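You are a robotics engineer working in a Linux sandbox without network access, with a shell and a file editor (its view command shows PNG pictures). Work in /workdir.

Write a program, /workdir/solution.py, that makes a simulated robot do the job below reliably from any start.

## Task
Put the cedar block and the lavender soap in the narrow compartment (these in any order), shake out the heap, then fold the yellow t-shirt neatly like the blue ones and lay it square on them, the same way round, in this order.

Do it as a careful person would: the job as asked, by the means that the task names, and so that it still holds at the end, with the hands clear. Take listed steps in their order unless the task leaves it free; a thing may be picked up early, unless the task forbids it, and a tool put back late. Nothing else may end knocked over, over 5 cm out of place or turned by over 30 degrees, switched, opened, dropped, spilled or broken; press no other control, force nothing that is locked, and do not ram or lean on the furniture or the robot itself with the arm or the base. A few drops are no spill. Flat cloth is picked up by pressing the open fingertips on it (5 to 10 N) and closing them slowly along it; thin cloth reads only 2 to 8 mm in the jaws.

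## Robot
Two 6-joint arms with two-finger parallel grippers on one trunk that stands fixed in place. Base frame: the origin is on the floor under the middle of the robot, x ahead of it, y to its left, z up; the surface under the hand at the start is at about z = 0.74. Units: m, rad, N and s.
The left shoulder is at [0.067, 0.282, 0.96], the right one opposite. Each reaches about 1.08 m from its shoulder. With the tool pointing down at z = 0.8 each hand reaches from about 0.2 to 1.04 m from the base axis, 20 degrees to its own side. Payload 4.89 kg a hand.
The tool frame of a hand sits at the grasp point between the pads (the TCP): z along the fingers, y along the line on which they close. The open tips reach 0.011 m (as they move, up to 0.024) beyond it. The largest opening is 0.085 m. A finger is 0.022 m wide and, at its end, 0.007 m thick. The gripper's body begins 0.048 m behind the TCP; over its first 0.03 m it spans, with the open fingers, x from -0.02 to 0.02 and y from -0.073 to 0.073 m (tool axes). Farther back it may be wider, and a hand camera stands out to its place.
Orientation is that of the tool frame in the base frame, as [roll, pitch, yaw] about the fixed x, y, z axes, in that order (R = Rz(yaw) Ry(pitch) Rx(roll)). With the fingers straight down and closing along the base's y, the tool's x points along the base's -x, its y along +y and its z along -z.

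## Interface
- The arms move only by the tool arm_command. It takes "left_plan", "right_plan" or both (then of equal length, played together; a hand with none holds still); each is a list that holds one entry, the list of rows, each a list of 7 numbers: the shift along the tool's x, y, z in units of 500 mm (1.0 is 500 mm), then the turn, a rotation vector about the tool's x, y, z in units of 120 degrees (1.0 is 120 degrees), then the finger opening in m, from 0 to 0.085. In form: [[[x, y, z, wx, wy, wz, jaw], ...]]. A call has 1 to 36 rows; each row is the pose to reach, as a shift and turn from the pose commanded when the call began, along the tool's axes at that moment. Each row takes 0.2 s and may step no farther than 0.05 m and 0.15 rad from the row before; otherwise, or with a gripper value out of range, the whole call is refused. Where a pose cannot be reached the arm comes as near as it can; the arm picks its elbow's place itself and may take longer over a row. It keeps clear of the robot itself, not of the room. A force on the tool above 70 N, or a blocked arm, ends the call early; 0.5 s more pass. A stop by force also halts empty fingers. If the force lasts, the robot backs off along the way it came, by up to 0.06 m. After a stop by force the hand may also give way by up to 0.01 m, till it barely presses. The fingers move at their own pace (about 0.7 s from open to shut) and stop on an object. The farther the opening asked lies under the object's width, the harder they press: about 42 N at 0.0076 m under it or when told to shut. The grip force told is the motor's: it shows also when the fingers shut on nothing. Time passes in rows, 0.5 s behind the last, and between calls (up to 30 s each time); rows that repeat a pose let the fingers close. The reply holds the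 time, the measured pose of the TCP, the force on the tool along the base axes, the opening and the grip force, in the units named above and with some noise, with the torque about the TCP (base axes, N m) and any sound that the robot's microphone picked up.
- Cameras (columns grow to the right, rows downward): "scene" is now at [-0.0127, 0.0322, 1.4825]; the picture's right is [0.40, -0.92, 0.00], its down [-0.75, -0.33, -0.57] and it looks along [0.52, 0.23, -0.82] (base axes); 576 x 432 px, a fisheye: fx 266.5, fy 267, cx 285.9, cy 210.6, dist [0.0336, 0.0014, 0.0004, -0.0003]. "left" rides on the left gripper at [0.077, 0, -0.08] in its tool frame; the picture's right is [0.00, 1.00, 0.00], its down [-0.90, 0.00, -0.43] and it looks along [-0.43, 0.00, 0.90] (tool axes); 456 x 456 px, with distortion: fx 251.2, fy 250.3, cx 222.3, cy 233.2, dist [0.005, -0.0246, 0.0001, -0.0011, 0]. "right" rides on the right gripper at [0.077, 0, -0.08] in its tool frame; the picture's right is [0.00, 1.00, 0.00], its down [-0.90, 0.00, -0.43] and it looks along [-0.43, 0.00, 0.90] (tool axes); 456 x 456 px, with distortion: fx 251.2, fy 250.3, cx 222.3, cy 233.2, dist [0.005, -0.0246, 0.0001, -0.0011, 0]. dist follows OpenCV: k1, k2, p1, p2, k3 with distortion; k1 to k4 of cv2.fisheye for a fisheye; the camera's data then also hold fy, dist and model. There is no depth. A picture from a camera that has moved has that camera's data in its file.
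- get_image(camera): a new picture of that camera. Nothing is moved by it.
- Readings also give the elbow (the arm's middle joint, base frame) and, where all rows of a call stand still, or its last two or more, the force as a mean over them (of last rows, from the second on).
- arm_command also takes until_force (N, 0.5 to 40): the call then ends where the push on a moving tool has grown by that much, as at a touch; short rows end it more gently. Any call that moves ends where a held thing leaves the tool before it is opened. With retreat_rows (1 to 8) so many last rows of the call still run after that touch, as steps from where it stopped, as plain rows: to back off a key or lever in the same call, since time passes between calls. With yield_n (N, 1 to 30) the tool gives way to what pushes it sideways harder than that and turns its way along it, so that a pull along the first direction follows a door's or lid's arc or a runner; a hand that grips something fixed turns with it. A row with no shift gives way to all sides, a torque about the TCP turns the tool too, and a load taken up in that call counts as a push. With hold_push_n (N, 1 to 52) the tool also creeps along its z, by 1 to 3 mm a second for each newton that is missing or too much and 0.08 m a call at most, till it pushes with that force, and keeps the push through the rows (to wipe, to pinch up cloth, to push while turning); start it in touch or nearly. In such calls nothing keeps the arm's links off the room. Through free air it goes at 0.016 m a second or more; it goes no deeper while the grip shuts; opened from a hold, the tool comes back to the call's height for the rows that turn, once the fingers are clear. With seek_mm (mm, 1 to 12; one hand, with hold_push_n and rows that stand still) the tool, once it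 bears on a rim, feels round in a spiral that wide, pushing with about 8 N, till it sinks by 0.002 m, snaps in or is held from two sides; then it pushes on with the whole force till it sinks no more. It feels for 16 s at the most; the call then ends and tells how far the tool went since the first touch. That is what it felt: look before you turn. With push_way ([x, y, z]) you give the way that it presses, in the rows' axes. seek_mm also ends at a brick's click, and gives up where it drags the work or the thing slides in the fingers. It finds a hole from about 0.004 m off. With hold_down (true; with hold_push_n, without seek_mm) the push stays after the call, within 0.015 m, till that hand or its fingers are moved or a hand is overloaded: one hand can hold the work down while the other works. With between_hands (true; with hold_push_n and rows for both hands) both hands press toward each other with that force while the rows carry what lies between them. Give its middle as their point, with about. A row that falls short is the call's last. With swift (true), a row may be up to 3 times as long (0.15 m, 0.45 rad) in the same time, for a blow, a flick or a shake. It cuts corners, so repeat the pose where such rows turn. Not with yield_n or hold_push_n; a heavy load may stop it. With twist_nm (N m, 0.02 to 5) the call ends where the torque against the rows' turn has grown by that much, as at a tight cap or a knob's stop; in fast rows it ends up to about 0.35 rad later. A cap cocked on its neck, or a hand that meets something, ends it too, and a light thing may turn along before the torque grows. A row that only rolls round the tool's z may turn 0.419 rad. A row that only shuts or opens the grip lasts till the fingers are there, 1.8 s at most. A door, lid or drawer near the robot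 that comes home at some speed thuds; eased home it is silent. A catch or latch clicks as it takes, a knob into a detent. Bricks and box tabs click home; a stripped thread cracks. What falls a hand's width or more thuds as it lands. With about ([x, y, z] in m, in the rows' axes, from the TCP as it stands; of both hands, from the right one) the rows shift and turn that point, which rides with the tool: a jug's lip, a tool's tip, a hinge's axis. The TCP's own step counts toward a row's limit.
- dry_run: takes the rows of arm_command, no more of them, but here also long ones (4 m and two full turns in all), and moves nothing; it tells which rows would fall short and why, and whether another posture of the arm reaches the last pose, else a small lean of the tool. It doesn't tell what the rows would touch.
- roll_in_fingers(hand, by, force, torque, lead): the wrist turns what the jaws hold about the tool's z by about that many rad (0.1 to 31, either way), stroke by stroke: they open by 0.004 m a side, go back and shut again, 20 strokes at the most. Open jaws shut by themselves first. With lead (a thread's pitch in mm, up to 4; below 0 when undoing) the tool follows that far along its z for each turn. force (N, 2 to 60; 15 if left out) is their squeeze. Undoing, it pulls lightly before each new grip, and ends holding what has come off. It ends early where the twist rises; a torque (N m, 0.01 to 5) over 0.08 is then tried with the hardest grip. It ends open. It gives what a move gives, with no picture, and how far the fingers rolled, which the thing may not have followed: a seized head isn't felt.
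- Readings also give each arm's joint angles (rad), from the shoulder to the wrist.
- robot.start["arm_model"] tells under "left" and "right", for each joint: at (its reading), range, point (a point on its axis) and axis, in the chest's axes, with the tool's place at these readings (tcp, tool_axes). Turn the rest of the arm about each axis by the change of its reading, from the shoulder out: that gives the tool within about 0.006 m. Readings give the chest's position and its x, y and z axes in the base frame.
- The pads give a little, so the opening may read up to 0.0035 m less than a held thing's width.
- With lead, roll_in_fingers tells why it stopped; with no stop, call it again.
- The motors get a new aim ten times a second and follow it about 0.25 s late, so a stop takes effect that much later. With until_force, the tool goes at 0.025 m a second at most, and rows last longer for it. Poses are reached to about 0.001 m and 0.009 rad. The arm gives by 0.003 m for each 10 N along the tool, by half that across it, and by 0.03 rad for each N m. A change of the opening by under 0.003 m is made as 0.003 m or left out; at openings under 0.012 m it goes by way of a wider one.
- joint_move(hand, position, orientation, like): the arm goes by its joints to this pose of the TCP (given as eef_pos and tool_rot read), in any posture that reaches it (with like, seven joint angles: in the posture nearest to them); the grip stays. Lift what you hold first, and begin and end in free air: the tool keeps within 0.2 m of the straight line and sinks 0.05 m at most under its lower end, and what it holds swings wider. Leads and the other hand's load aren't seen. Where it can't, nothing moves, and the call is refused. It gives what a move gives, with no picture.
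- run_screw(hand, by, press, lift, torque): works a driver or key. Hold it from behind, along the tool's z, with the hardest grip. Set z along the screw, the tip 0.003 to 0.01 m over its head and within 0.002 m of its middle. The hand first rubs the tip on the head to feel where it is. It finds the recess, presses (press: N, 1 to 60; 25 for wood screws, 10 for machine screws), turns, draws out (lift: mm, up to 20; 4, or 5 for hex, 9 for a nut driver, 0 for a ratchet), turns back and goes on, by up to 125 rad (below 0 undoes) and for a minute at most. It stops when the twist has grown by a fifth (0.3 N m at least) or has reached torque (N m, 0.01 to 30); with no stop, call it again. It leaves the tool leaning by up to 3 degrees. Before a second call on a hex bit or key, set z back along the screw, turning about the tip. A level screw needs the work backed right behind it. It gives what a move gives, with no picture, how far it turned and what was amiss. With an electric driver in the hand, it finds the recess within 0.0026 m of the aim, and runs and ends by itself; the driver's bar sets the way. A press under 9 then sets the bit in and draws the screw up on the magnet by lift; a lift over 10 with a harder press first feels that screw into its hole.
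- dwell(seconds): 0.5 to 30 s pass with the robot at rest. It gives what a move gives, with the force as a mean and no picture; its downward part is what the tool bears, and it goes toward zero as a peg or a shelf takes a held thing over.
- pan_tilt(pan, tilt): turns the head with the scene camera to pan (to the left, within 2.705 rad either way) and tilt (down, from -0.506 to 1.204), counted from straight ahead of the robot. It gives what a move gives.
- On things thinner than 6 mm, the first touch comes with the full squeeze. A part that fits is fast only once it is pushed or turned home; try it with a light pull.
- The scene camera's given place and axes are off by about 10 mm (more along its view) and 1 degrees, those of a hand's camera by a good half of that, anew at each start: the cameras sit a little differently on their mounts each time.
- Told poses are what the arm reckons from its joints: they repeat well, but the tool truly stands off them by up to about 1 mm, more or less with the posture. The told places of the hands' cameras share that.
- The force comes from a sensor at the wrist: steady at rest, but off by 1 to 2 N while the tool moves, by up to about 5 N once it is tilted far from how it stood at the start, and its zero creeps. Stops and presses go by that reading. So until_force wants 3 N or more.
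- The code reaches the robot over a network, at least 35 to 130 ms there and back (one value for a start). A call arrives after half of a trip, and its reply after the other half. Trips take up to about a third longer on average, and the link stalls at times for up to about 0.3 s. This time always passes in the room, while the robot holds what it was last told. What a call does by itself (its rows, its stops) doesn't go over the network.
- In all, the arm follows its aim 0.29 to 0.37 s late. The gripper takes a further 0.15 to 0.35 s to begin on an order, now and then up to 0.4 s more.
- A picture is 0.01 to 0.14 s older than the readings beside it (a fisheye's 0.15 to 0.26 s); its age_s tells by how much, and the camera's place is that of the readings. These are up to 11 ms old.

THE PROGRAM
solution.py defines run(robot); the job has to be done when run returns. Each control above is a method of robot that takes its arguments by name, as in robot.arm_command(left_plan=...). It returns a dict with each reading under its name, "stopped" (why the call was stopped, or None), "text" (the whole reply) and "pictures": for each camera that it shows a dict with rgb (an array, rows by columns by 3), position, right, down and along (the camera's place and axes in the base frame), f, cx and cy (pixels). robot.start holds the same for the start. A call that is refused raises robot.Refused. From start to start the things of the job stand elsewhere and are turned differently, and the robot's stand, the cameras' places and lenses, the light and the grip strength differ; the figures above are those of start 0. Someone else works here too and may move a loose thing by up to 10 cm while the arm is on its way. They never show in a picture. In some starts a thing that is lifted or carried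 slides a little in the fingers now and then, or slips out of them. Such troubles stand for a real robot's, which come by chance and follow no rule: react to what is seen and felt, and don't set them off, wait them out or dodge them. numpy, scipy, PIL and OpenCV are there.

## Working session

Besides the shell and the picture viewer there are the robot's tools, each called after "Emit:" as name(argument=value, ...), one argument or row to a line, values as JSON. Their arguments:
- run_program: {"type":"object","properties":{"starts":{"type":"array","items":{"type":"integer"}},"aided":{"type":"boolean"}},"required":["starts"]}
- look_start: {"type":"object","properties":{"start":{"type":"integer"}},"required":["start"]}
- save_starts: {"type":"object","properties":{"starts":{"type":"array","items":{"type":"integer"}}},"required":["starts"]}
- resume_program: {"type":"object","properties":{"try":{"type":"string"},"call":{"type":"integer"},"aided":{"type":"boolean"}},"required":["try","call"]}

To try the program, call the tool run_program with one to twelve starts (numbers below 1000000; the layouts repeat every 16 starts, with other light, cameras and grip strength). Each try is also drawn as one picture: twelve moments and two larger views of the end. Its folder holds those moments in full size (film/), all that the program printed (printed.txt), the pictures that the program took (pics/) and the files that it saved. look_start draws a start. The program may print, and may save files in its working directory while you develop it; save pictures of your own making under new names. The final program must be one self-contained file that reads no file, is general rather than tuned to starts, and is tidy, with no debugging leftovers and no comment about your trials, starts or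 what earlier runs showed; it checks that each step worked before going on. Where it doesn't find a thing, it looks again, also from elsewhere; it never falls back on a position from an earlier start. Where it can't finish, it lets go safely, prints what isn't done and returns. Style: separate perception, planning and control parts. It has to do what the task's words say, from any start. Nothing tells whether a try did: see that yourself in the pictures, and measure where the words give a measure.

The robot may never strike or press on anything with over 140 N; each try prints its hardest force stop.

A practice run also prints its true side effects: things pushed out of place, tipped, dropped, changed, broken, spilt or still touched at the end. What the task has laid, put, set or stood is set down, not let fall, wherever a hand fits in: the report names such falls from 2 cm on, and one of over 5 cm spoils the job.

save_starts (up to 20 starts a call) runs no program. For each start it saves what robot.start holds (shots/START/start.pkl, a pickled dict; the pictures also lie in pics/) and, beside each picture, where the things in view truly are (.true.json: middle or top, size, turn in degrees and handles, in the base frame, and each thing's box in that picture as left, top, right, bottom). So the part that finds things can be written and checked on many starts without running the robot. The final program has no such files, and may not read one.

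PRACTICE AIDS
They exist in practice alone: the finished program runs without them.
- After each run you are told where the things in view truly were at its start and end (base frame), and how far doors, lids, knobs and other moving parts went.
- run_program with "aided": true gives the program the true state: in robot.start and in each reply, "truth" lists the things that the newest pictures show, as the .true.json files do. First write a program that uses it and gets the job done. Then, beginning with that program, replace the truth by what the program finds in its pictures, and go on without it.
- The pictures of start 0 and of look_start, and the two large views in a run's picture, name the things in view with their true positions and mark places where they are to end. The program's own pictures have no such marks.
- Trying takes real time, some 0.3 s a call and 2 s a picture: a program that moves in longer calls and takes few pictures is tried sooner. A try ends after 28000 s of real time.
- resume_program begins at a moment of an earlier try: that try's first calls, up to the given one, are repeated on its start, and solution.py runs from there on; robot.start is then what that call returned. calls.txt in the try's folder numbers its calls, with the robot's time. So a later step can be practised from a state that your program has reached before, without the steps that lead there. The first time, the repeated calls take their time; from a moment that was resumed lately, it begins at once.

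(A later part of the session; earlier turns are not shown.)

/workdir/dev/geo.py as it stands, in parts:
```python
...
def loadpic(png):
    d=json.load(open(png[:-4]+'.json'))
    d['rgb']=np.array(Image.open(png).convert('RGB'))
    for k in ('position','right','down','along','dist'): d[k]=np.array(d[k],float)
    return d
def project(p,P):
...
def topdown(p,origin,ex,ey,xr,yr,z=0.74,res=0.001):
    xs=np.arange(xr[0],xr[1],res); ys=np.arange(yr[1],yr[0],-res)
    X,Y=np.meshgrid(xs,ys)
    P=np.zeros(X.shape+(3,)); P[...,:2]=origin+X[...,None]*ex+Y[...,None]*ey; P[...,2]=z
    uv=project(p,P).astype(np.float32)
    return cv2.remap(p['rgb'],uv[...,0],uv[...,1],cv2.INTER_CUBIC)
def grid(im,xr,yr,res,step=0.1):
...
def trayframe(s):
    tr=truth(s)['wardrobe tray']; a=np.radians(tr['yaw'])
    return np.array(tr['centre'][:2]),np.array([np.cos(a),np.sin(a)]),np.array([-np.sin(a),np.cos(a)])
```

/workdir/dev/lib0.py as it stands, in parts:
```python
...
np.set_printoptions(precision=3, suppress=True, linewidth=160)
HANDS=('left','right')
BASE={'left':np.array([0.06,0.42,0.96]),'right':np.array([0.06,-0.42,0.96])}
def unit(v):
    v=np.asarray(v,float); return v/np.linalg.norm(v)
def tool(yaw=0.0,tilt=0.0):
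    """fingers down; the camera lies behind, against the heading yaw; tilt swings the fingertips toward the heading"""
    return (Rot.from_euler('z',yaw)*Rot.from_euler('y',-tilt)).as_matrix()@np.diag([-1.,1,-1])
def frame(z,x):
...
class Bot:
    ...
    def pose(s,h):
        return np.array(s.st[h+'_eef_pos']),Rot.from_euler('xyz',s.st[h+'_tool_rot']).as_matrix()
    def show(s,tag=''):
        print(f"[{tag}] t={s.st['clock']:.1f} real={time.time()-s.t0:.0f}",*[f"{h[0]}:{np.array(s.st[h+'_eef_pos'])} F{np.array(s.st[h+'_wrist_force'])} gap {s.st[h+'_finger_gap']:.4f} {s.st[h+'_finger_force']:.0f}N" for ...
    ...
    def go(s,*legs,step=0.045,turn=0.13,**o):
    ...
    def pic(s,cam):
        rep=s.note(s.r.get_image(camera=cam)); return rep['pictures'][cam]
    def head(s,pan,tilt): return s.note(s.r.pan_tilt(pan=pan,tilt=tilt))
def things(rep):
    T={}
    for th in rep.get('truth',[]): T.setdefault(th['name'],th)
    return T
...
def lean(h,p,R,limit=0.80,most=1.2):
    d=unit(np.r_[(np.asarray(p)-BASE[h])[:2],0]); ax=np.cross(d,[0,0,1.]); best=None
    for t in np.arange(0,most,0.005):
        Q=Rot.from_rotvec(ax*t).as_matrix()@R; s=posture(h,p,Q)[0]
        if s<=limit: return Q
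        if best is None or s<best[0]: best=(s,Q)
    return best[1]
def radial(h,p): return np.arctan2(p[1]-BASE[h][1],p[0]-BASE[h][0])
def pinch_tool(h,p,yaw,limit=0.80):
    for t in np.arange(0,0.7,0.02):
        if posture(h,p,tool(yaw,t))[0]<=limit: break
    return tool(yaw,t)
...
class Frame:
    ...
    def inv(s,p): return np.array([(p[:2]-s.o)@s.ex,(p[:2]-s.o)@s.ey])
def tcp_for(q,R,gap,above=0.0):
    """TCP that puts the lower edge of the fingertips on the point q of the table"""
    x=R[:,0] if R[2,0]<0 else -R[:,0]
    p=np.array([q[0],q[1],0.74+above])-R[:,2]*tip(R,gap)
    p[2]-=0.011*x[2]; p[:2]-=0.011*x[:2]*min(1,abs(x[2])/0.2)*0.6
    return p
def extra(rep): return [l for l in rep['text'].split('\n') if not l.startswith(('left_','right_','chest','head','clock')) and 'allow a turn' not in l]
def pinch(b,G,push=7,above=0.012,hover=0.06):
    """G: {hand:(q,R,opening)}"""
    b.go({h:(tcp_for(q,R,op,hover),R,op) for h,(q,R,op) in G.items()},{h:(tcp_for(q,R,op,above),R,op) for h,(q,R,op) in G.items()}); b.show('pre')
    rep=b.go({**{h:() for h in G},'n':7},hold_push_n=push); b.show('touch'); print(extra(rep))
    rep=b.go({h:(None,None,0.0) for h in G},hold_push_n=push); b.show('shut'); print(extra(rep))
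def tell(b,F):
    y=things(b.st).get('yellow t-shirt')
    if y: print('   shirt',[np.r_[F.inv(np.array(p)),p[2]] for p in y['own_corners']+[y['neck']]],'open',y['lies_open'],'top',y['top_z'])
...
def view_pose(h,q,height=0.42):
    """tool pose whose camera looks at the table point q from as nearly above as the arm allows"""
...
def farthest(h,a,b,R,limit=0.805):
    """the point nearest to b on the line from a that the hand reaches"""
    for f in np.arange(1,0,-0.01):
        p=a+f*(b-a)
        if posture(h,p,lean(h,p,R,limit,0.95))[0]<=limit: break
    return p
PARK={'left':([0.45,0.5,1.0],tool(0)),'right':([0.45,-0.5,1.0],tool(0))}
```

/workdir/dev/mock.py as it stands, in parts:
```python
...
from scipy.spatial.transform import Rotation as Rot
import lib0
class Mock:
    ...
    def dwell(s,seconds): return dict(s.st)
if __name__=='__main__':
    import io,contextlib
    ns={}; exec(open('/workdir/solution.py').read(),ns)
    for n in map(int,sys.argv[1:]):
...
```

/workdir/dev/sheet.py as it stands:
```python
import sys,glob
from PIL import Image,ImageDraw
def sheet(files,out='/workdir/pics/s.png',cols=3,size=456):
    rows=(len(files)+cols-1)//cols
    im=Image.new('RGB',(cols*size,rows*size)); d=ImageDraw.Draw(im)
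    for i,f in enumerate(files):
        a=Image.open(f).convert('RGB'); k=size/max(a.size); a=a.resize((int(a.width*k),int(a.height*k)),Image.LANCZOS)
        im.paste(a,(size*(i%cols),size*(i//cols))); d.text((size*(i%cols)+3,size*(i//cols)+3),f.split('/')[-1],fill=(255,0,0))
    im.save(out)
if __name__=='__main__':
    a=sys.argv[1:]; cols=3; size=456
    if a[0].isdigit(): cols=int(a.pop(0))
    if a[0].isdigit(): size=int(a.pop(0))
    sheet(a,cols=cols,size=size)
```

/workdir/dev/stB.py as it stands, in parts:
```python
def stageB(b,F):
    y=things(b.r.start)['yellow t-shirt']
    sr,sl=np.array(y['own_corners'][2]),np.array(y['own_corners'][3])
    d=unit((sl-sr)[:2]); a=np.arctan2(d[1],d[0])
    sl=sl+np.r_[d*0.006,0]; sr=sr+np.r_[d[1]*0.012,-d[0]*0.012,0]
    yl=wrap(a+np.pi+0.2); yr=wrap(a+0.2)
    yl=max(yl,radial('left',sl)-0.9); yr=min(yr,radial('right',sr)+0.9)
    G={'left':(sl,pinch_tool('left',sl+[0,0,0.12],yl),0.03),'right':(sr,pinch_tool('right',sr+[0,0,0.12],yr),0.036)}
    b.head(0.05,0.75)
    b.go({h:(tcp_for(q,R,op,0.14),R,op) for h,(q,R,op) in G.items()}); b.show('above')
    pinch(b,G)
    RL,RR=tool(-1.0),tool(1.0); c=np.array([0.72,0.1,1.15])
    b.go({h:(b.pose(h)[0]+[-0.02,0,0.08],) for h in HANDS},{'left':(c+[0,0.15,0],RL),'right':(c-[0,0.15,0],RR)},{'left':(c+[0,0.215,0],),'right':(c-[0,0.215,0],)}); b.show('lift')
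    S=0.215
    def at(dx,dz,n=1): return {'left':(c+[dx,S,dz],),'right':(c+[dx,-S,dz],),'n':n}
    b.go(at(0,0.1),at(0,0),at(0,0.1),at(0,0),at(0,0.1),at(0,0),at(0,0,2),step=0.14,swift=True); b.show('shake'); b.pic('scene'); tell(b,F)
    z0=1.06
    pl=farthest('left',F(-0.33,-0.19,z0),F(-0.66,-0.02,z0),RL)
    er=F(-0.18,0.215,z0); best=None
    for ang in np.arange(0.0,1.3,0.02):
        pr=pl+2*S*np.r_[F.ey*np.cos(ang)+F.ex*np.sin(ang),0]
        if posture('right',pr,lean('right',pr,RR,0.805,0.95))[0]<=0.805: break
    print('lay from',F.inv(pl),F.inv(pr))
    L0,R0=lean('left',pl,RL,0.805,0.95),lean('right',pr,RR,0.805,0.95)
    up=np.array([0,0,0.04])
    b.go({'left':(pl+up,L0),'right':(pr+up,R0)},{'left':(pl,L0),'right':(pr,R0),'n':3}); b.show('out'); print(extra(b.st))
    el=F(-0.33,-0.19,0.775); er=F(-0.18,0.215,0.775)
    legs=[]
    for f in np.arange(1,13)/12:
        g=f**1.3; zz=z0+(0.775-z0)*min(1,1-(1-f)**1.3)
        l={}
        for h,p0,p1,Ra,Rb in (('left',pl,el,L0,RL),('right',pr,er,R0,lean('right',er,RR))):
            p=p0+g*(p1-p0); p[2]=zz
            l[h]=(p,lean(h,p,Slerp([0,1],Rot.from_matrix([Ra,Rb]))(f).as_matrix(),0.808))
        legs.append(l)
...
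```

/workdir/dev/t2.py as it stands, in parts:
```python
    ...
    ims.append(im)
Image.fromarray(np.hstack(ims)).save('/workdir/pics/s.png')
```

```bash
cd /workdir/dev && cat > tv.py <<'EOF'
"""top-down views in tray coordinates: tv.py run cam index [starts]"""
import sys,glob,re
from geo import *
def tv(f,s,xr=(-0.8,-0.05),yr=(-0.35,0.42),res=0.0017,z=0.743):
    o,ex,ey=trayframe(s%16); im=grid(topdown(loadpic(f),o,ex,ey,xr,yr,z=z,res=res),xr,yr,res)
    cv2.putText(im,f'{s} '+f.split('/')[-1][:-4],(40,im.shape[0]-6),0,0.5,(0,0,255),1); return im
def tile(ims,cols=3,out='/workdir/pics/s.png'):
    while len(ims)%cols: ims.append(np.zeros_like(ims[0]))
    Image.fromarray(np.vstack([np.hstack(ims[i:i+cols]) for i in range(0,len(ims),cols)])).save(out)
if __name__=='__main__':
    ims=[]
    for d in sorted(glob.glob(f'/workdir/runs/{sys.argv[1]}_*'),key=lambda d:int(re.findall(r'start(\d+)',d)[0])):
        s=int(re.findall(r'start(\d+)',d)[0])
        if len(sys.argv)>4 and str(s) not in sys.argv[4:]: continue
        fs=sorted(glob.glob(f'{d}/pics/*_{sys.argv[2]}.png'))
        for i in sys.argv[3].split(','): ims.append(tv(fs[int(i)],s))
    tile(ims)
EOF
python3 tv.py 005 left -1
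```

```text
(no output)
```

View /workdir/pics/s.png

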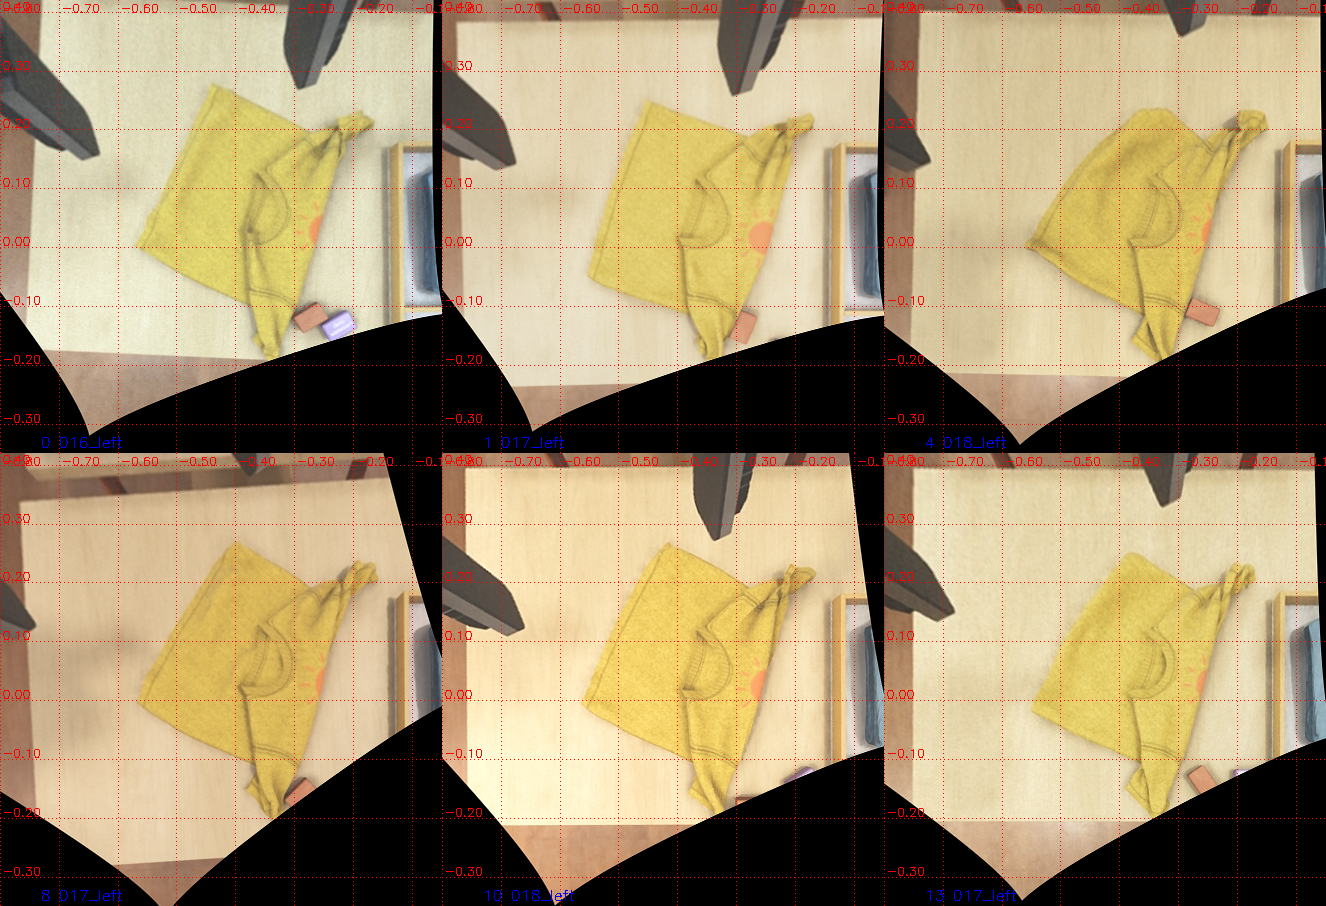

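```bash
cd /workdir && python3 - <<'EOF'
s=open('dev/lib0.py').read()
s=s.replace("HANDS=('left','right')","""HANDS=('left','right')
say=print
def print(*a,**k):
    with open('log.txt','a') as f: say(*a,file=f)
def which(robot):
    x=round(things(robot.start)['wardrobe tray']['centre'][0],3),round(things(robot.start)['wardrobe tray']['centre'][1],3)
    return [(0.493,-0.192),(0.459,-0.234),(0.453,-0.233),(0.563,-0.12),(0.636,-0.125),(0.523,-0.163),(0.577,-0.055),(0.569,-0.212),(0.55,-0.017),(0.564,-0.043),(0.488,-0.127),(0.535,-0.153),(0.588,-0.123),(0.629,-0.127),(0.497,-0.123),(0.493,-0.112)].index(x)""",1)
s=s.replace("rep=b.go({**{h:() for h in G},'n':7},hold_push_n=push)","rep=b.go({**{h:() for h in G},'n':5},hold_push_n=push)")
s=s.replace("def pinch(b,G,push=7,above=0.012,hover=0.06):","def pinch(b,G,push=7,above=0.009,hover=0.06):")
open('dev/lib0.py','w').write(s)
s=open('dev/mock.py').read()
s=s.replace("ns={}; exec(open('/workdir/solution.py').read(),ns)","ns={}; exec(open('/workdir/solution.py').read(),ns); ns['print']=print")
s=s.replace("import lib0","import lib0")
open('dev/mock.py','w').write(s)
s=open('dev/stB.py').read()
s=s.replace("el=F(-0.33,-0.19,0.775); er=F(-0.18,0.215,0.775)","el=F(-0.33,-0.18,0.775); er=F(-0.18,0.225,0.775)")
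s=s.replace("b.go(at(0,0.1),at(0,0),at(0,0.1),at(0,0),at(0,0.1),at(0,0),at(0,0,2),step=0.14,swift=True); b.show('shake'); b.pic('scene'); tell(b,F)","")
s=s.replace("    b.head(0.05,0.75)\n","    b.head(0.05,0.7)\n    blocks(b,F)\n")
open('dev/stB.py','w').write(s)
EOF
cat > dev/stA.py <<'EOF'
def blocks(b,F):
    T=things(b.r.start); h='left'
    for name,x in (('lavender soap',0.02),('cedar block',-0.07)):
        c=np.array(T[name]['centre']); a=np.radians(T[name]['yaw'])+np.pi/2
        goal=F(x,-0.135,0.0); ga=F.a+np.pi/2
        a=(a-ga+np.pi/2)%np.pi-np.pi/2+ga
        b.go({h:([c[0],c[1],0.85],tool(a),0.075)},{h:([c[0],c[1],0.765],)})
        b.go({h:(None,None,0.044)}); b.show('grip')
        b.go({h:([c[0],c[1],0.83],)},{h:(goal+[0,0,0.83],tool(ga))},{h:(goal+[0,0,0.772],)})
        b.go({h:(None,None,0.065)})
        b.go({h:(goal+[0,0,0.86],)})
EOF
cat > dev/stC.py <<'EOF'
def lay(b,start,end,n=12):
    """both hands from start to end poses, sinking first and drawing later"""
    legs=[]
    for f in np.arange(1,n+1)/n:
        l={}
        for h in start:
            (p0,Ra),(p1,Rb)=start[h],end[h]
            p=p0+f**1.2*(p1-p0); p[2]=p0[2]+(p1[2]-p0[2])*(1-(1-f)**1.2)
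            l[h]=(p,Slerp([0,1],Rot.from_matrix([Ra,Rb]))(f).as_matrix())
        legs.append(l)
    return legs
def stageC(b,F,dz=0.085,span=0.315,shake=True):
    y=things(b.st)['yellow t-shirt']; oc=np.array(y['own_corners'])
    hem,hem2,sl,sr=oc[0],oc[1],oc[3],oc[2]
    across=unit(np.r_[(sr-sl)[:2],0]); up=np.array([across[1],-across[0],0])
    qh=hem+0.018*across+0.02*up; qs=sl+0.005*across
    yl=radial('left',qh)-0.45; yr=radial('right',qs)
    G={'left':(qh,pinch_tool('left',qh+[0,0,0.06],yl),0.03),'right':(qs,pinch_tool('right',qs+[0,0,0.06],yr),0.03)}
    b.go({h:(tcp_for(q,R,op,0.14),R,op) for h,(q,R,op) in G.items()}); b.show('above')
    pinch(b,G)
    RL,RR=tool(-0.7),tool(0.0)
    run=np.sqrt(span**2-dz**2)
    zl=1.10; xl=-0.55
    pl=F(xl,-0.12,zl+0.06); pr=F(xl+run,-0.12,zl+0.06+dz)
    b.go({h:(b.pose(h)[0]+[-0.01,0,0.08],) for h in HANDS},{'left':(pl,RL),'right':(pr,RR)}); b.show('lift')
    def at(d,n=1): return {'left':(pl+d,),'right':(pr+d,),'n':n}
    u=np.array([0,0,0.12]); 
    if shake: b.go(at(u),at(0*u),at(u),at(0*u),at(u),at(0*u),at(0*u,2),step=0.14,swift=True); b.show('shake')
    b.pic('scene'); tell(b,F)
    sL=farthest('left',F(xl,-0.12,zl),F(xl,0.26,zl),RL); ys=F.inv(sL)[1]; sR=F(xl+run,ys,zl+dz)
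    print('lay from',F.inv(sL))
    start={'left':(sL,lean('left',sL,RL,0.805)),'right':(sR,lean('right',sR,RR,0.805))}
    ye=min(-0.12,ys-0.32)
    eL=F(xl,ye,0.775); eR=F(xl+np.sqrt(span**2-0.075**2),ye-0.075,0.775)
    end={'left':(eL,lean('left',eL,RL)),'right':(eR,lean('right',eR,RR))}
    b.go({h:(p+[0,0,0.03],R) for h,(p,R) in start.items()},{**start,'n':3},*lay(b,start,end)); b.show('laid'); print(extra(b.st))
    b.go({h:(None,None,0.03) for h in HANDS}); b.show('open')
    b.go({h:(b.pose(h)[0]+[-0.02,0,0.06],None,0.03) for h in HANDS},{'left':(*view_pose('left',F(-0.38,0.0,0),0.48),0.085),'right':PARK['right']}); b.show('view')
    b.pic('left'); b.pic('scene'); tell(b,F)
EOF
cat > dev/e4.py <<'EOF'
def run(robot):
    b=Bot(robot); T=things(robot.start); F=Frame(T); k=which(robot)
    stageB(b,F)
    stageC(b,F,**{0:dict(dz=0.075),1:dict(dz=0.15),4:dict(dz=0.15),8:dict(dz=0.075,shake=False),10:dict(dz=0.21),13:dict(dz=0.075)}[k])
EOF
cat dev/lib0.py dev/stA.py dev/stB.py dev/stC.py dev/e4.py > solution.py; cd dev; python3 mock.py 0 1 4 8 10 13
```

```text
0 clock 57.6 ['lay from [-0.66 -0.02] [-0.454  0.357]', 'lay from [-0.55   0.237]']
1 clock 57.8 ['lay from [-0.66 -0.02] [-0.493  0.376]', 'lay from [-0.55   0.222]']
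4 clock 58.8 ['lay from [-0.66 -0.02] [-0.329  0.254]', 'lay from [-0.55   0.089]']
8 clock 57.3 ['lay from [-0.66 -0.02] [-0.37   0.298]', 'lay from [-0.55  0.18]']
10 clock 58.4 ['lay from [-0.66 -0.02] [-0.439  0.349]', 'lay from [-0.55   0.245]']
13 clock 58.2 ['lay from [-0.66 -0.02] [-0.334  0.261]', 'lay from [-0.55   0.089]']
```

Emit:
run_program(
  starts=[0,1,4,8,10,13],
  aided=true,
)

```text
start 0: the program ran to its end; ended at 79 s after 34 calls; force stops 0; side effects: none; picture: runs/006_start0/film.png
truly, at the start (base frame, m): cedar block middle [0.618, 0.112, 0.75], turned 67.0 degrees; narrow compartment top [0.392, -0.102, 0.745], turned -132.0 degrees; lavender soap middle [0.545, 0.067, 0.75], turned 77.0 degrees; yellow t-shirt middle [0.794, 0.017, 0.772], its own corners (two of the hem, then the upper outer ends) [[0.736, 0.072, 0.741], [0.792, 0.025, 0.741], [0.755, -0.086, 0.741], [0.812, 0.11, 0.741]], the middle of its top edge [0.834, -0.059, 0.745], 21% lying open; folded blue t-shirt middle [0.514, -0.208, 0.776], turned -131.0 degrees; folded blue t-shirt middle [0.52, -0.217, 0.755], turned -132.0 degrees; wardrobe tray middle [0.493, -0.192, 0.755], turned -132.0 degrees; battery pack middle [1.007, -0.418, 0.807], turned -42.0 degrees
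truly, at the end (base frame, m): cedar block middle [0.44, -0.05, 0.755], turned 48.0 degrees; narrow compartment top [0.392, -0.102, 0.745], turned -132.0 degrees; lavender soap middle [0.379, -0.117, 0.755], turned 48.0 degrees; yellow t-shirt middle [0.719, 0.079, 0.748], its own corners (two of the hem, then the upper outer ends) [[0.767, 0.321, 0.742], [0.946, 0.12, 0.742], [0.843, -0.099, 0.741], [0.518, 0.13, 0.767]], the middle of its top edge [0.639, -0.059, 0.742], 78% lying open; folded blue t-shirt middle [0.514, -0.208, 0.776], turned -131.0 degrees; folded blue t-shirt middle [0.52, -0.217, 0.755], turned -132.0 degrees; wardrobe tray middle [0.493, -0.192, 0.755], turned -132.0 degrees
truly, parts that move: cordless stapler trigger slides from 0 (shut) to 7 (open) mm: -0 at the start, -0 to -0 on the way, -0 at the end

start 1: the program ran to its end; ended at 85 s after 34 calls; force stops 0; side effects: none; picture: runs/006_start1/film.png
truly, at the start (base frame, m): cedar block middle [0.611, 0.071, 0.75], turned -70.0 degrees; narrow compartment top [0.366, -0.137, 0.745], turned -136.0 degrees; lavender soap middle [0.49, 0.037, 0.75], turned 25.0 degrees; yellow t-shirt middle [0.725, -0.038, 0.772], its own corners (two of the hem, then the upper outer ends) [[0.666, 0.014, 0.741], [0.723, -0.031, 0.741], [0.69, -0.143, 0.741], [0.74, 0.055, 0.741]], the middle of its top edge [0.768, -0.114, 0.745], 20% lying open; folded blue t-shirt middle [0.479, -0.252, 0.776], turned -136.0 degrees; folded blue t-shirt middle [0.48, -0.262, 0.755], turned -137.0 degrees; wardrobe tray middle [0.459, -0.234, 0.755], turned -136.0 degrees; battery pack middle [0.972, -0.454, 0.807], turned -42.0 degrees
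truly, at the end (base frame, m): cedar block middle [0.414, -0.088, 0.755], turned -136.0 degrees; narrow compartment top [0.366, -0.137, 0.745], turned -136.0 degrees; lavender soap middle [0.352, -0.152, 0.755], turned 44.0 degrees; yellow t-shirt middle [0.716, 0.007, 0.745], its own corners (two of the hem, then the upper outer ends) [[0.762, 0.268, 0.742], [0.984, 0.047, 0.749], [0.786, -0.189, 0.747], [0.496, 0.077, 0.765]], the middle of its top edge [0.588, -0.134, 0.742], 91% lying open; folded blue t-shirt middle [0.479, -0.252, 0.776], turned -136.0 degrees; folded blue t-shirt middle [0.48, -0.262, 0.755], turned -137.0 degrees; wardrobe tray middle [0.459, -0.234, 0.755], turned -136.0 degrees
truly, parts that move: cordless stapler trigger slides from 0 (shut) to 7 (open) mm: -0 at the start, -0 to -0 on the way, -0 at the end

start 4: the program ran to its end; ended at 82 s after 34 calls; force stops 0; side effects: ct soap was dropped, not set down; lavender soap was let fall 5 cm into its place; picture: runs/006_start4/film.png
truly, at the start (base frame, m): cedar block middle [0.781, 0.162, 0.75], turned -173.0 degrees; narrow compartment top [0.539, -0.03, 0.745], turned -134.0 degrees; lavender soap middle [0.656, 0.116, 0.75], turned -107.0 degrees; yellow t-shirt middle [0.897, 0.095, 0.772], its own corners (two of the hem, then the upper outer ends) [[0.847, 0.156, 0.741], [0.896, 0.103, 0.741], [0.847, -0.003, 0.741], [0.927, 0.185, 0.741]], the middle of its top edge [0.929, 0.014, 0.745], 21% lying open; folded blue t-shirt middle [0.656, -0.142, 0.776], turned -134.0 degrees; wardrobe tray middle [0.636, -0.125, 0.755], turned -134.0 degrees; folded blue t-shirt middle [0.659, -0.151, 0.755], turned -135.0 degrees
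truly, at the end (base frame, m): cedar block middle [0.587, 0.019, 0.755], turned -134.0 degrees; narrow compartment top [0.539, -0.03, 0.745], turned -134.0 degrees; lavender soap middle [0.53, -0.04, 0.755], turned -134.0 degrees; yellow t-shirt middle [0.798, 0.219, 0.731], its own corners (two of the hem, then the upper outer ends) [[0.854, 0.409, 0.633], [1.033, 0.298, 0.751], [0.869, 0.039, 0.747], [0.647, 0.204, 0.636]], the middle of its top edge [0.752, 0.102, 0.749], 58% lying open

start 8: the program ran to its end; ended at 78 s after 33 calls; force stops 0; side effects: none; picture: runs/006_start8/film.png
truly, at the start (base frame, m): cedar block middle [0.68, 0.296, 0.75], turned 78.0 degrees; narrow compartment top [0.462, 0.085, 0.745], turned -139.0 degrees; lavender soap middle [0.593, 0.216, 0.75], turned 6.0 degrees; yellow t-shirt middle [0.792, 0.139, 0.772], its own corners (two of the hem, then the upper outer ends) [[0.737, 0.197, 0.741], [0.79, 0.146, 0.741], [0.748, 0.037, 0.741], [0.815, 0.23, 0.741]], the middle of its top edge [0.828, 0.06, 0.745], 21% lying open; folded blue t-shirt middle [0.569, -0.036, 0.776], turned -138.0 degrees; folded blue t-shirt middle [0.569, -0.046, 0.755], turned -139.0 degrees; wardrobe tray middle [0.55, -0.017, 0.755], turned -139.0 degrees
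truly, at the end (base frame, m): cedar block middle [0.762, 0.349, 0.75], turned 122.0 degrees; narrow compartment top [0.462, 0.085, 0.745], turned -139.0 degrees; lavender soap middle [0.446, 0.072, 0.755], turned 41.0 degrees; yellow t-shirt middle [0.857, 0.012, 0.769], its own corners (two of the hem, then the upper outer ends) [[0.84, 0.101, 0.744], [0.86, 0.003, 0.741], [0.754, -0.026, 0.741], [0.916, 0.066, 0.741]], the middle of its top edge [0.85, -0.073, 0.753], 21% lying open

start 10: the program ran to its end; ended at 82 s after 34 calls; force stops 0; side effects: none; picture: runs/006_start10/film.png
truly, at the start (base frame, m): cedar block middle [0.574, 0.211, 0.75], turned -140.0 degrees; narrow compartment top [0.392, -0.032, 0.745], turned -135.0 degrees; lavender soap middle [0.521, 0.105, 0.75], turned -100.0 degrees; yellow t-shirt middle [0.773, 0.071, 0.772], its own corners (two of the hem, then the upper outer ends) [[0.74, 0.143, 0.741], [0.774, 0.079, 0.741], [0.7, -0.011, 0.741], [0.825, 0.151, 0.741]], the middle of its top edge [0.783, -0.015, 0.745], 21% lying open; folded blue t-shirt middle [0.508, -0.145, 0.776], turned -134.0 degrees; folded blue t-shirt middle [0.51, -0.153, 0.755], turned -136.0 degrees; wardrobe tray middle [0.488, -0.127, 0.755], turned -135.0 degrees
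truly, at the end (base frame, m): cedar block middle [0.442, 0.018, 0.755], turned -135.0 degrees; narrow compartment top [0.392, -0.032, 0.745], turned -135.0 degrees; lavender soap middle [0.378, -0.046, 0.755], turned -135.0 degrees; yellow t-shirt middle [0.741, 0.145, 0.749], its own corners (two of the hem, then the upper outer ends) [[0.806, 0.359, 0.742], [0.915, 0.224, 0.742], [0.859, -0.039, 0.75], [0.532, 0.19, 0.743]], the middle of its top edge [0.719, 0.058, 0.756], 65% lying open; folded blue t-shirt middle [0.508, -0.145, 0.776], turned -134.0 degrees; folded blue t-shirt middle [0.51, -0.153, 0.755], turned -136.0 degrees

start 13: the program ran to its end; ended at 80 s after 34 calls; force stops 0; side effects: none; picture: runs/006_start13/film.png
truly, at the start (base frame, m): cedar block middle [0.709, 0.156, 0.75], turned 170.0 degrees; narrow compartment top [0.534, -0.032, 0.745], turned -135.0 degrees; lavender soap middle [0.656, 0.097, 0.75], turned 45.0 degrees; yellow t-shirt middle [0.91, 0.015, 0.772], its own corners (two of the hem, then the upper outer ends) [[0.865, 0.08, 0.741], [0.91, 0.023, 0.741], [0.852, -0.079, 0.741], [0.948, 0.102, 0.741]], the middle of its top edge [0.935, -0.068, 0.745], 21% lying open; folded blue t-shirt middle [0.649, -0.145, 0.776], turned -134.0 degrees; folded blue t-shirt middle [0.652, -0.153, 0.755], turned -136.0 degrees; wardrobe tray middle [0.629, -0.127, 0.755], turned -135.0 degrees
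truly, at the end (base frame, m): cedar block middle [0.584, 0.017, 0.755], turned -135.0 degrees; narrow compartment top [0.537, -0.025, 0.745], turned -135.0 degrees; lavender soap middle [0.649, 0.091, 0.75], turned 45.0 degrees; yellow t-shirt middle [0.801, 0.208, 0.734], its own corners (two of the hem, then the upper outer ends) [[0.881, 0.43, 0.714], [1.003, 0.258, 0.742], [0.853, 0.091, 0.741], [0.652, 0.236, 0.617]], the middle of its top edge [0.715, 0.099, 0.744], 65% lying open
```

```bash
cd /workdir/dev; ls ../runs/006_start0; cut -c1-200 ../runs/006_start13/log.txt | tail -22; python3 tv.py 006 left -1
```

```text
calls.txt
film
film.png
log.txt
pics
printed.txt
solution.py
[out] t=35.9 real=133 l:[1.081 0.354 1.061] F[ 0.6 -0.4  1.5] gap 0.0019 22N r:[ 1.051 -0.076  1.06 ] F[0.7 0.2 0. ] gap 0.0049 14N None
[]
[laid] t=39.0 real=160 l:[0.734 0.233 0.776] F[ 0.9 -0.4  0.5] gap 0.0019 22N r:[ 0.914 -0.159  0.775] F[ 0.1  0.1 -0.1] gap 0.0049 14N None
[]
[open] t=40.5 real=170 l:[0.734 0.233 0.776] F[0.5 0.2 0.3] gap 0.0300 0N r:[ 0.914 -0.159  0.775] F[0.1 0.  0.2] gap 0.0300 0N None
[view] t=44.5 real=179 l:[0.873 0.163 1.09 ] F[0.2 0.5 0. ] gap 0.0851 0N r:[ 0.448 -0.499  1.   ] F[-0.2  0.3 -0.1] gap 0.0300 0N None
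   shirt [array([-0.552, -0.001,  0.746]), array([-0.363,  0.239,  0.742]), array([-0.182,  0.225,  0.748]), array([-0.341, -0.18 ,  0.744]), array([-0.359,  0.067,  0.756])] open 0.58 top 0.778
[above] t=49.0 real=189 l:[1.008 0.24  0.904] F[0.9 0.4 0.4] gap 0.0300 0N r:[0.745 0.239 0.901] F[ 0.1 -0.1 -0.2] gap 0.0300 0N None
[pre] t=50.6 real=194 l:[1.008 0.239 0.774] F[0.1 0.5 0.6] gap 0.0300 0N r:[0.747 0.237 0.773] F[ 0.2 -0.4  0.5] gap 0.0300 0N None
[touch] t=52.3 real=205 l:[1.01  0.238 0.769] F[-1.1  0.3  7. ] gap 0.0300 0N r:[0.748 0.238 0.768] F[-0.7 -1.2  7.4] gap 0.0300 0N None
[]
[shut] t=58.0 real=245 l:[1.01  0.238 0.769] F[1.8 0.4 7.3] gap 0.0023 2N r:[0.749 0.238 0.768] F[ 0.1 -1.1  7. ] gap 0.0027 21N None
[]
[lift] t=61.8 real=268 l:[0.934 0.349 1.155] F[-0.5 -0.6  0.6] gap 0.0015 22N r:[0.717 0.13  1.23 ] F[ 1.2  1.  -1. ] gap 0.0027 22N None
[shake] t=65.0 real=286 l:[0.932 0.346 1.162] F[ 0.1 -0.5  0.6] gap 0.0015 22N r:[0.716 0.13  1.235] F[ 1.2  0.8 -0.6] gap 0.0027 22N None
   shirt [array([-0.569, -0.139,  1.119]), array([-0.527, -0.156,  0.841]), array([-0.288, -0.149,  0.76 ]), array([-0.25 , -0.125,  1.209]), array([-0.229, -0.069,  0.98 ])] open 0.16 top 1.228
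lay from [-0.55   0.089]
[laid] t=73.5 real=331 l:[0.855 0.425 0.774] F[-1.2 -0.4  0.2] gap 0.0015 22N r:[0.586 0.262 0.775] F[1.4 0.4 0.6] gap 0.0027 22N None
[]
[open] t=75.0 real=338 l:[0.855 0.425 0.774] F[0.5 0.4 0.3] gap 0.0296 0N r:[0.586 0.262 0.775] F[ 0.4 -0.3  0.3] gap 0.0300 0N None
[view] t=80.0 real=348 l:[0.814 0.168 1.143] F[0.5 0.3 0.3] gap 0.0851 0N r:[ 0.453 -0.5    1.   ] F[-0.1 -0.3  0.3] gap 0.0300 0N None
   shirt [array([-0.572, -0.216,  0.714]), array([-0.537, -0.008,  0.742]), array([-0.313,  0.004,  0.741]), array([-0.273, -0.24 ,  0.617]), array([-0.221, -0.099,  0.744])] open 0.65 top 0.783
```

View /workdir/pics/s.png

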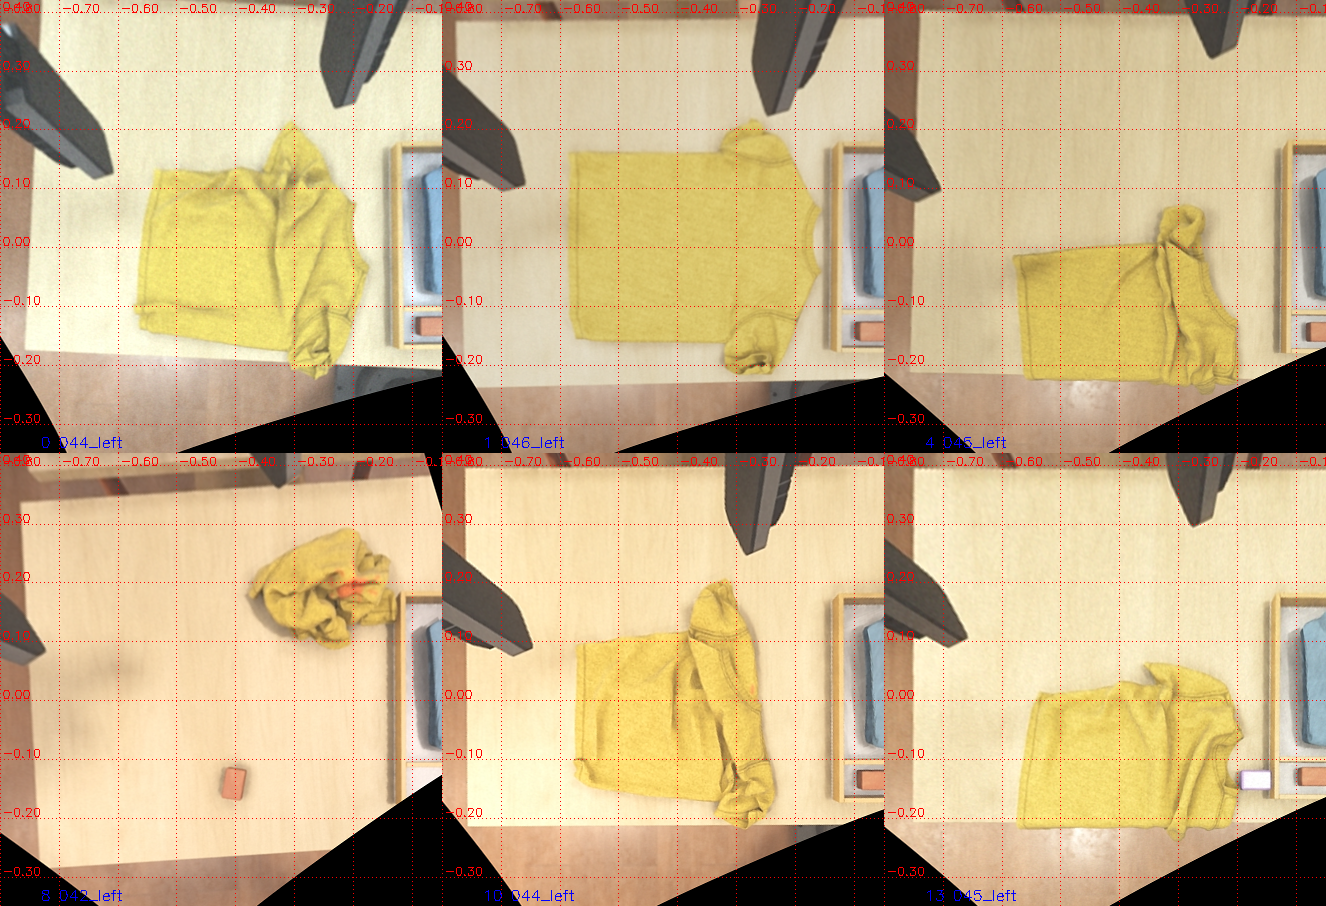

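```bash
cd /workdir/dev && cat > crop.py <<'EOF'
"""undistorted zoom of a scene picture around a point: used for hanging cloth"""
import sys,glob,re
from geo import *
from tv import tile
def zoom(f,P,half=0.33,n=440):
    p=loadpic(f); P=np.array(P,float); d=P-p['position']; d/=np.linalg.norm(d)
    r=np.cross(d,[0,0,1.]); r/=np.linalg.norm(r); u=np.cross(r,d)
    a=np.linspace(-half,half,n); X,Y=np.meshgrid(a,-a)
    uv=project(p,P+X[...,None]*r+Y[...,None]*u).astype(np.float32)
    im=cv2.remap(p['rgb'],uv[...,0],uv[...,1],cv2.INTER_CUBIC)
    cv2.putText(im,f.split('/')[-3][4:]+' '+f.split('/')[-1][:-4],(4,n-6),0,0.5,(0,0,255),1); return im
if __name__=='__main__':
    ims=[]; x,y,z=map(float,sys.argv[3].split(','))
    for d in sorted(glob.glob(f'/workdir/runs/{sys.argv[1]}_*'),key=lambda d:int(re.findall(r'start(\d+)',d)[0])):
        s=int(re.findall(r'start(\d+)',d)[0]); o,ex,ey=trayframe(s%16)
        if len(sys.argv)>4 and str(s) not in sys.argv[4:]: continue
        fs=sorted(glob.glob(f'{d}/pics/*_scene.png'))
        for i in sys.argv[2].split(','): ims.append(zoom(fs[int(i)],np.r_[o+x*ex+y*ey,z]))
    tile(ims)
EOF
python3 crop.py 006 -2 -0.4,-0.12,1.02; for s in 0 1 4 8 10 13; do echo == $s; grep -E "grip|STOP|shirt" ../runs/006_start$s/log.txt | cut -c1-220 | sed 's/array//g'; done
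```

```text
== 0
[grip] t=6.2 real=5 l:[0.545 0.067 0.765] F[0.2 0.  0.1] gap 0.0522 36N r:[ 0.677 -0.319  1.018] F[-0.6  0.5  0. ] gap 0.0851 0N None
[grip] t=15.9 real=14 l:[0.617 0.112 0.764] F[ 0.1  0.3 -0.2] gap 0.0500 25N r:[ 0.677 -0.319  1.018] F[0.1 0.7 0.6] gap 0.0851 0N None
   shirt [([-0.56 , -0.028,  0.742]), ([-0.419,  0.244,  0.742]), ([-0.188,  0.202,  0.755]), ([-0.361, -0.181,  0.757]), ([-0.37 ,  0.052,  0.749])] open 0.66 top 0.775
   shirt [([-0.558, -0.131,  1.128]), ([-0.522, -0.158,  0.864]), ([-0.305, -0.125,  0.781]), ([-0.25 , -0.114,  1.22 ]), ([-0.205, -0.077,  0.996])] open 0.18 top 1.224
   shirt [([-0.565, -0.14 ,  0.742]), ([-0.535,  0.128,  0.742]), ([-0.303,  0.198,  0.741]), ([-0.256, -0.197,  0.767]), ([-0.197,  0.02 ,  0.742])] open 0.78 top 0.787
== 1
[grip] t=7.0 real=5 l:[0.49  0.037 0.765] F[-0.1  0.1  0.4] gap 0.0520 24N r:[ 0.625 -0.302  1.022] F[ 0.5  0.  -0.1] gap 0.0852 0N None
[grip] t=17.4 real=15 l:[0.612 0.071 0.766] F[ 0.  -0.4  2.5] gap 0.0499 24N r:[ 0.625 -0.302  1.022] F[ 0.3 -0.3 -0.3] gap 0.0852 0N None
   shirt [([-0.544, -0.035,  0.742]), ([-0.45 ,  0.257,  0.742]), ([-0.182,  0.226,  0.742]), ([-0.335, -0.161,  0.753]), ([-0.37 ,  0.076,  0.746])] open 0.64 top 0.772
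   shirt [([-0.556, -0.131,  1.12 ]), ([-0.537, -0.1  ,  0.865]), ([-0.254, -0.129,  0.821]), ([-0.276, -0.119,  1.294]), ([-0.217, -0.068,  1.056])] open 0.15 top 1.294
   shirt [([-0.567, -0.151,  0.742]), ([-0.573,  0.163,  0.749]), ([-0.266,  0.195,  0.747]), ([-0.243, -0.198,  0.765]), ([-0.162,  0.018,  0.742])] open 0.91 top 0.776
== 4
[grip] t=5.8 real=5 l:[0.656 0.115 0.765] F[-0.1 -0.2 -0.2] gap 0.0519 17N r:[ 0.538 -0.157  1.023] F[-0.1  0.1  0. ] gap 0.0852 0N None
[grip] t=15.0 real=18 l:[0.78  0.162 0.766] F[-0.4  0.4  0.4] gap 0.0501 18N r:[ 0.538 -0.157  1.023] F[0.  0.2 0. ] gap 0.0852 0N None
   shirt [([-0.542,  0.021,  0.742]), ([-0.369,  0.235,  0.742]), ([-0.179,  0.222,  0.749]), ([-0.323, -0.166,  0.745]), ([-0.368,  0.084,  0.758])] open 0.57 top 0.778
   shirt [([-0.564, -0.154,  1.125]), ([-0.532, -0.118,  0.871]), ([-0.27 , -0.112,  0.836]), ([-0.283, -0.126,  1.286]), ([-0.279, -0.043,  1.064])] open 0.14 top 1.304
   shirt [([-0.536, -0.214,  0.633]), ([-0.58 , -0.008,  0.751]), ([-0.28 ,  0.054,  0.747]), ([-0.244, -0.221,  0.636]), ([-0.244, -0.074,  0.749])] open 0.58 top 0.795
== 8
[grip] t=7.1 real=5 l:[0.593 0.216 0.765] F[ 0.1 -0.3  0.6] gap 0.0522 25N r:[ 0.62  -0.066  1.01 ] F[0.2 0.1 0.2] gap 0.0851 0N None
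[grip] t=17.1 real=14 l:[0.679 0.296 0.764] F[ 0.1 -0.2  0.3] gap 0.0441 0N r:[ 0.62  -0.066  1.01 ] F[ 0.2  0.4 -0.3] gap 0.0851 0N None
   shirt [([-0.536,  0.016,  0.742]), ([-0.401,  0.261,  0.742]), ([-0.181,  0.221,  0.745]), ([-0.337, -0.167,  0.749]), ([-0.331,  0.087,  0.766])] open 0.6 top 0.779
   shirt [([-0.572, -0.139,  1.08 ]), ([-0.538, -0.175,  0.85 ]), ([-0.324, -0.126,  0.755]), ([-0.25 , -0.125,  1.213]), ([-0.212, -0.106,  0.969])] open 0.18 top 1.219
STOP stopped in row 8 (left hand): the held thing left the tool; the commanded pose is now the measured one
   shirt [([-0.296,  0.101,  0.744]), ([-0.247,  0.188,  0.741]), ([-0.148,  0.141,  0.741]), ([-0.331,  0.177,  0.741]), ([-0.19 ,  0.239,  0.753])] open 0.21 top 0.836
== 10
[grip] t=6.5 real=5 l:[0.521 0.105 0.765] F[ 0.3 -0.6  0.7] gap 0.0520 20N r:[ 0.539 -0.153  1.068] F[0.2 0.1 0.1] gap 0.0852 0N None
[grip] t=16.9 real=14 l:[0.574 0.211 0.765] F[ 0.3 -0.2  0.3] gap 0.0500 18N r:[ 0.539 -0.153  1.068] F[0.3 0.1 0.4] gap 0.0852 0N None
   shirt [([-0.552,  0.021,  0.742]), ([-0.425,  0.262,  0.752]), ([-0.182,  0.223,  0.747]), ([-0.328, -0.165,  0.749]), ([-0.371,  0.081,  0.751])] open 0.63 top 0.777
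   shirt [([-0.551, -0.132,  1.108]), ([-0.489, -0.131,  0.91 ]), ([-0.312, -0.107,  0.903]), ([-0.328, -0.123,  1.35 ]), ([-0.339, -0.05 ,  1.126])] open 0.16 top 1.369
   shirt [([-0.569, -0.119,  0.742]), ([-0.55 ,  0.054,  0.742]), ([-0.325,  0.2  ,  0.75 ]), ([-0.255, -0.193,  0.743]), ([-0.294,  0.033,  0.756])] open 0.65 top 0.778
== 13
[grip] t=6.5 real=6 l:[0.656 0.097 0.766] F[2.7 2.4 4.2] gap 0.0429 5N r:[ 0.629 -0.18   1.06 ] F[ 0.1 -0.1  0. ] gap 0.0851 0N None
STOP stopped in row 1 (left hand): the held thing left the tool; the commanded pose is now the measured one
[grip] t=15.3 real=15 l:[0.709 0.156 0.764] F[0.1 0.1 0.6] gap 0.0502 22N r:[ 0.629 -0.18   1.06 ] F[ 0.  -0.3  0.3] gap 0.0851 0N None
   shirt [([-0.552, -0.001,  0.746]), ([-0.363,  0.239,  0.742]), ([-0.182,  0.225,  0.748]), ([-0.341, -0.18 ,  0.744]), ([-0.359,  0.067,  0.756])] open 0.58 top 0.778
   shirt [([-0.569, -0.139,  1.119]), ([-0.527, -0.156,  0.841]), ([-0.288, -0.149,  0.76 ]), ([-0.25 , -0.125,  1.209]), ([-0.229, -0.069,  0.98 ])] open 0.16 top 1.228
   shirt [([-0.572, -0.216,  0.714]), ([-0.537, -0.008,  0.742]), ([-0.313,  0.004,  0.741]), ([-0.273, -0.24 ,  0.617]), ([-0.221, -0.099,  0.744])] open 0.65 top 0.783
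```

View /workdir/pics/s.png

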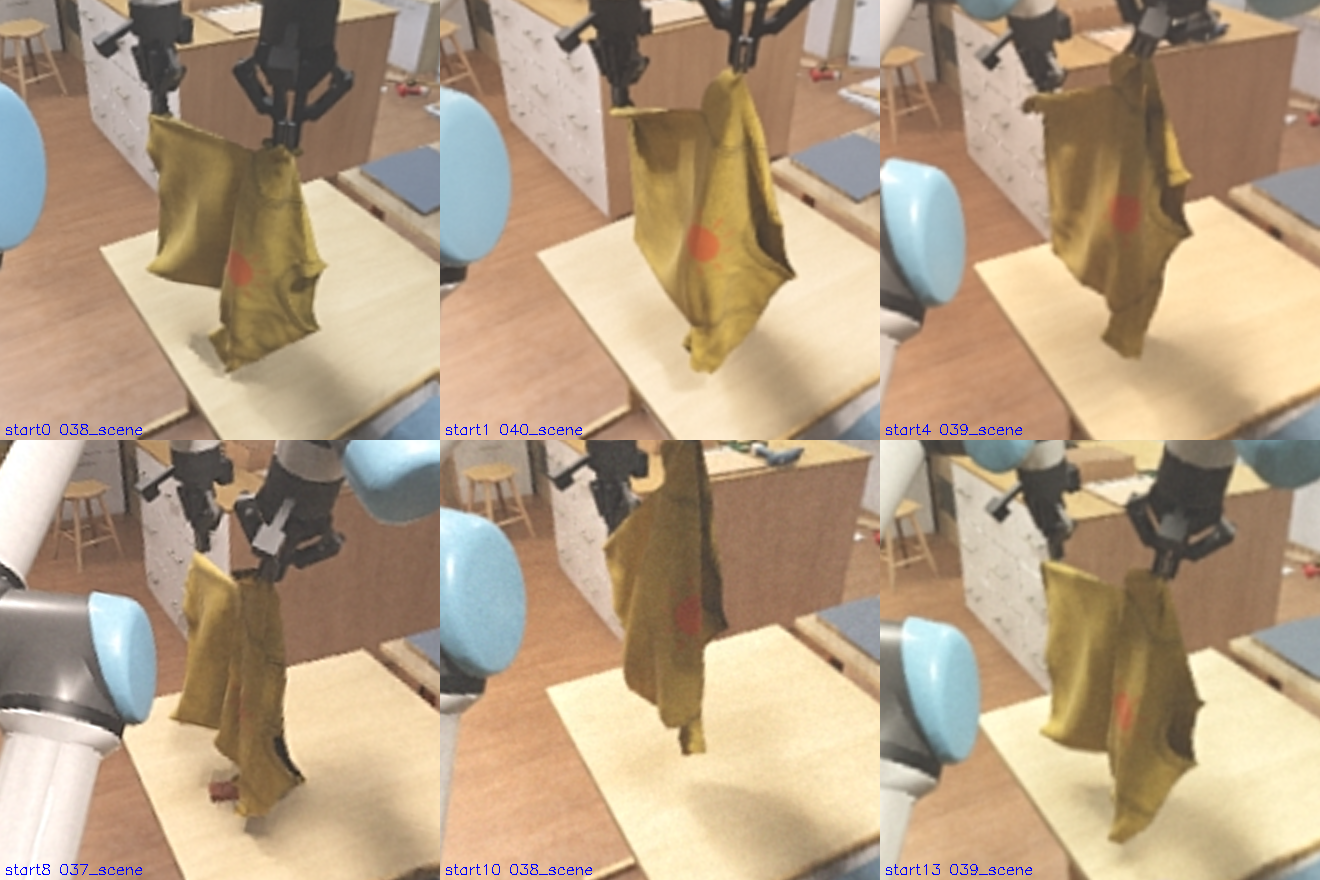

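```bash
cd /workdir && cat > dev/e5.py <<'EOF'
class Frame2(Frame):
    def __init__(s,o,a):
        s.a=a=np.radians(a); s.o=np.array(o); s.ex=np.array([np.cos(a),np.sin(a)]); s.ey=np.array([-np.sin(a),np.cos(a)])
def run(robot):
    b=Bot(robot); F=Frame2((0.459,-0.234),-136)
    b.go({'right':(F(-0.27,0.0,0.9),tool(0.0),0.03),'left':(F(-0.5,-0.05,0.9),tool(0.0),0.03)})
    k=0
    for opl,opr,push in [(0.02,0.03,7),(0.045,0.06,7),(0.03,0.045,14),(0.03,0.045,3),(0.085,0.02,10),(0.03,0.045,25)]:
        ql,qr=F(-0.5,-0.06+0.03*k,0),F(-0.27,-0.06+0.03*k,0); k+=1
        G={'left':(ql,pinch_tool('left',ql+[0,0,0.8],-0.78),opl),'right':(qr,pinch_tool('right',qr+[0,0,0.8],0.78),opr)}
        print('=====',opl,opr,push)
        pinch(b,G,push=push,hover=0.03)
        b.go({h:(b.pose(h)[0]+[0,0,0.04],) for h in HANDS}); b.show('up'); tell(b,F)
        b.pic('left'); b.pic('right')
        b.go({h:(b.pose(h)[0]-[0,0,0.035],) for h in HANDS})
        b.go({h:(None,None,0.05) for h in HANDS}); b.show('open')
    b.go({h:(b.pose(h)[0]+[-0.02,0,0.06],None,0.03) for h in HANDS},{'left':(*view_pose('left',F(-0.38,0.0,0),0.48),0.085),'right':PARK['right']}); b.show('view')
    b.pic('left')
EOF
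cat dev/lib0.py dev/e5.py > solution.py; cd dev; python3 mock.py 1; python3 sheet.py 4 340 ../runs/006_start4/film/0[0-3]*
```

```text
1 clock 37.2 []
```

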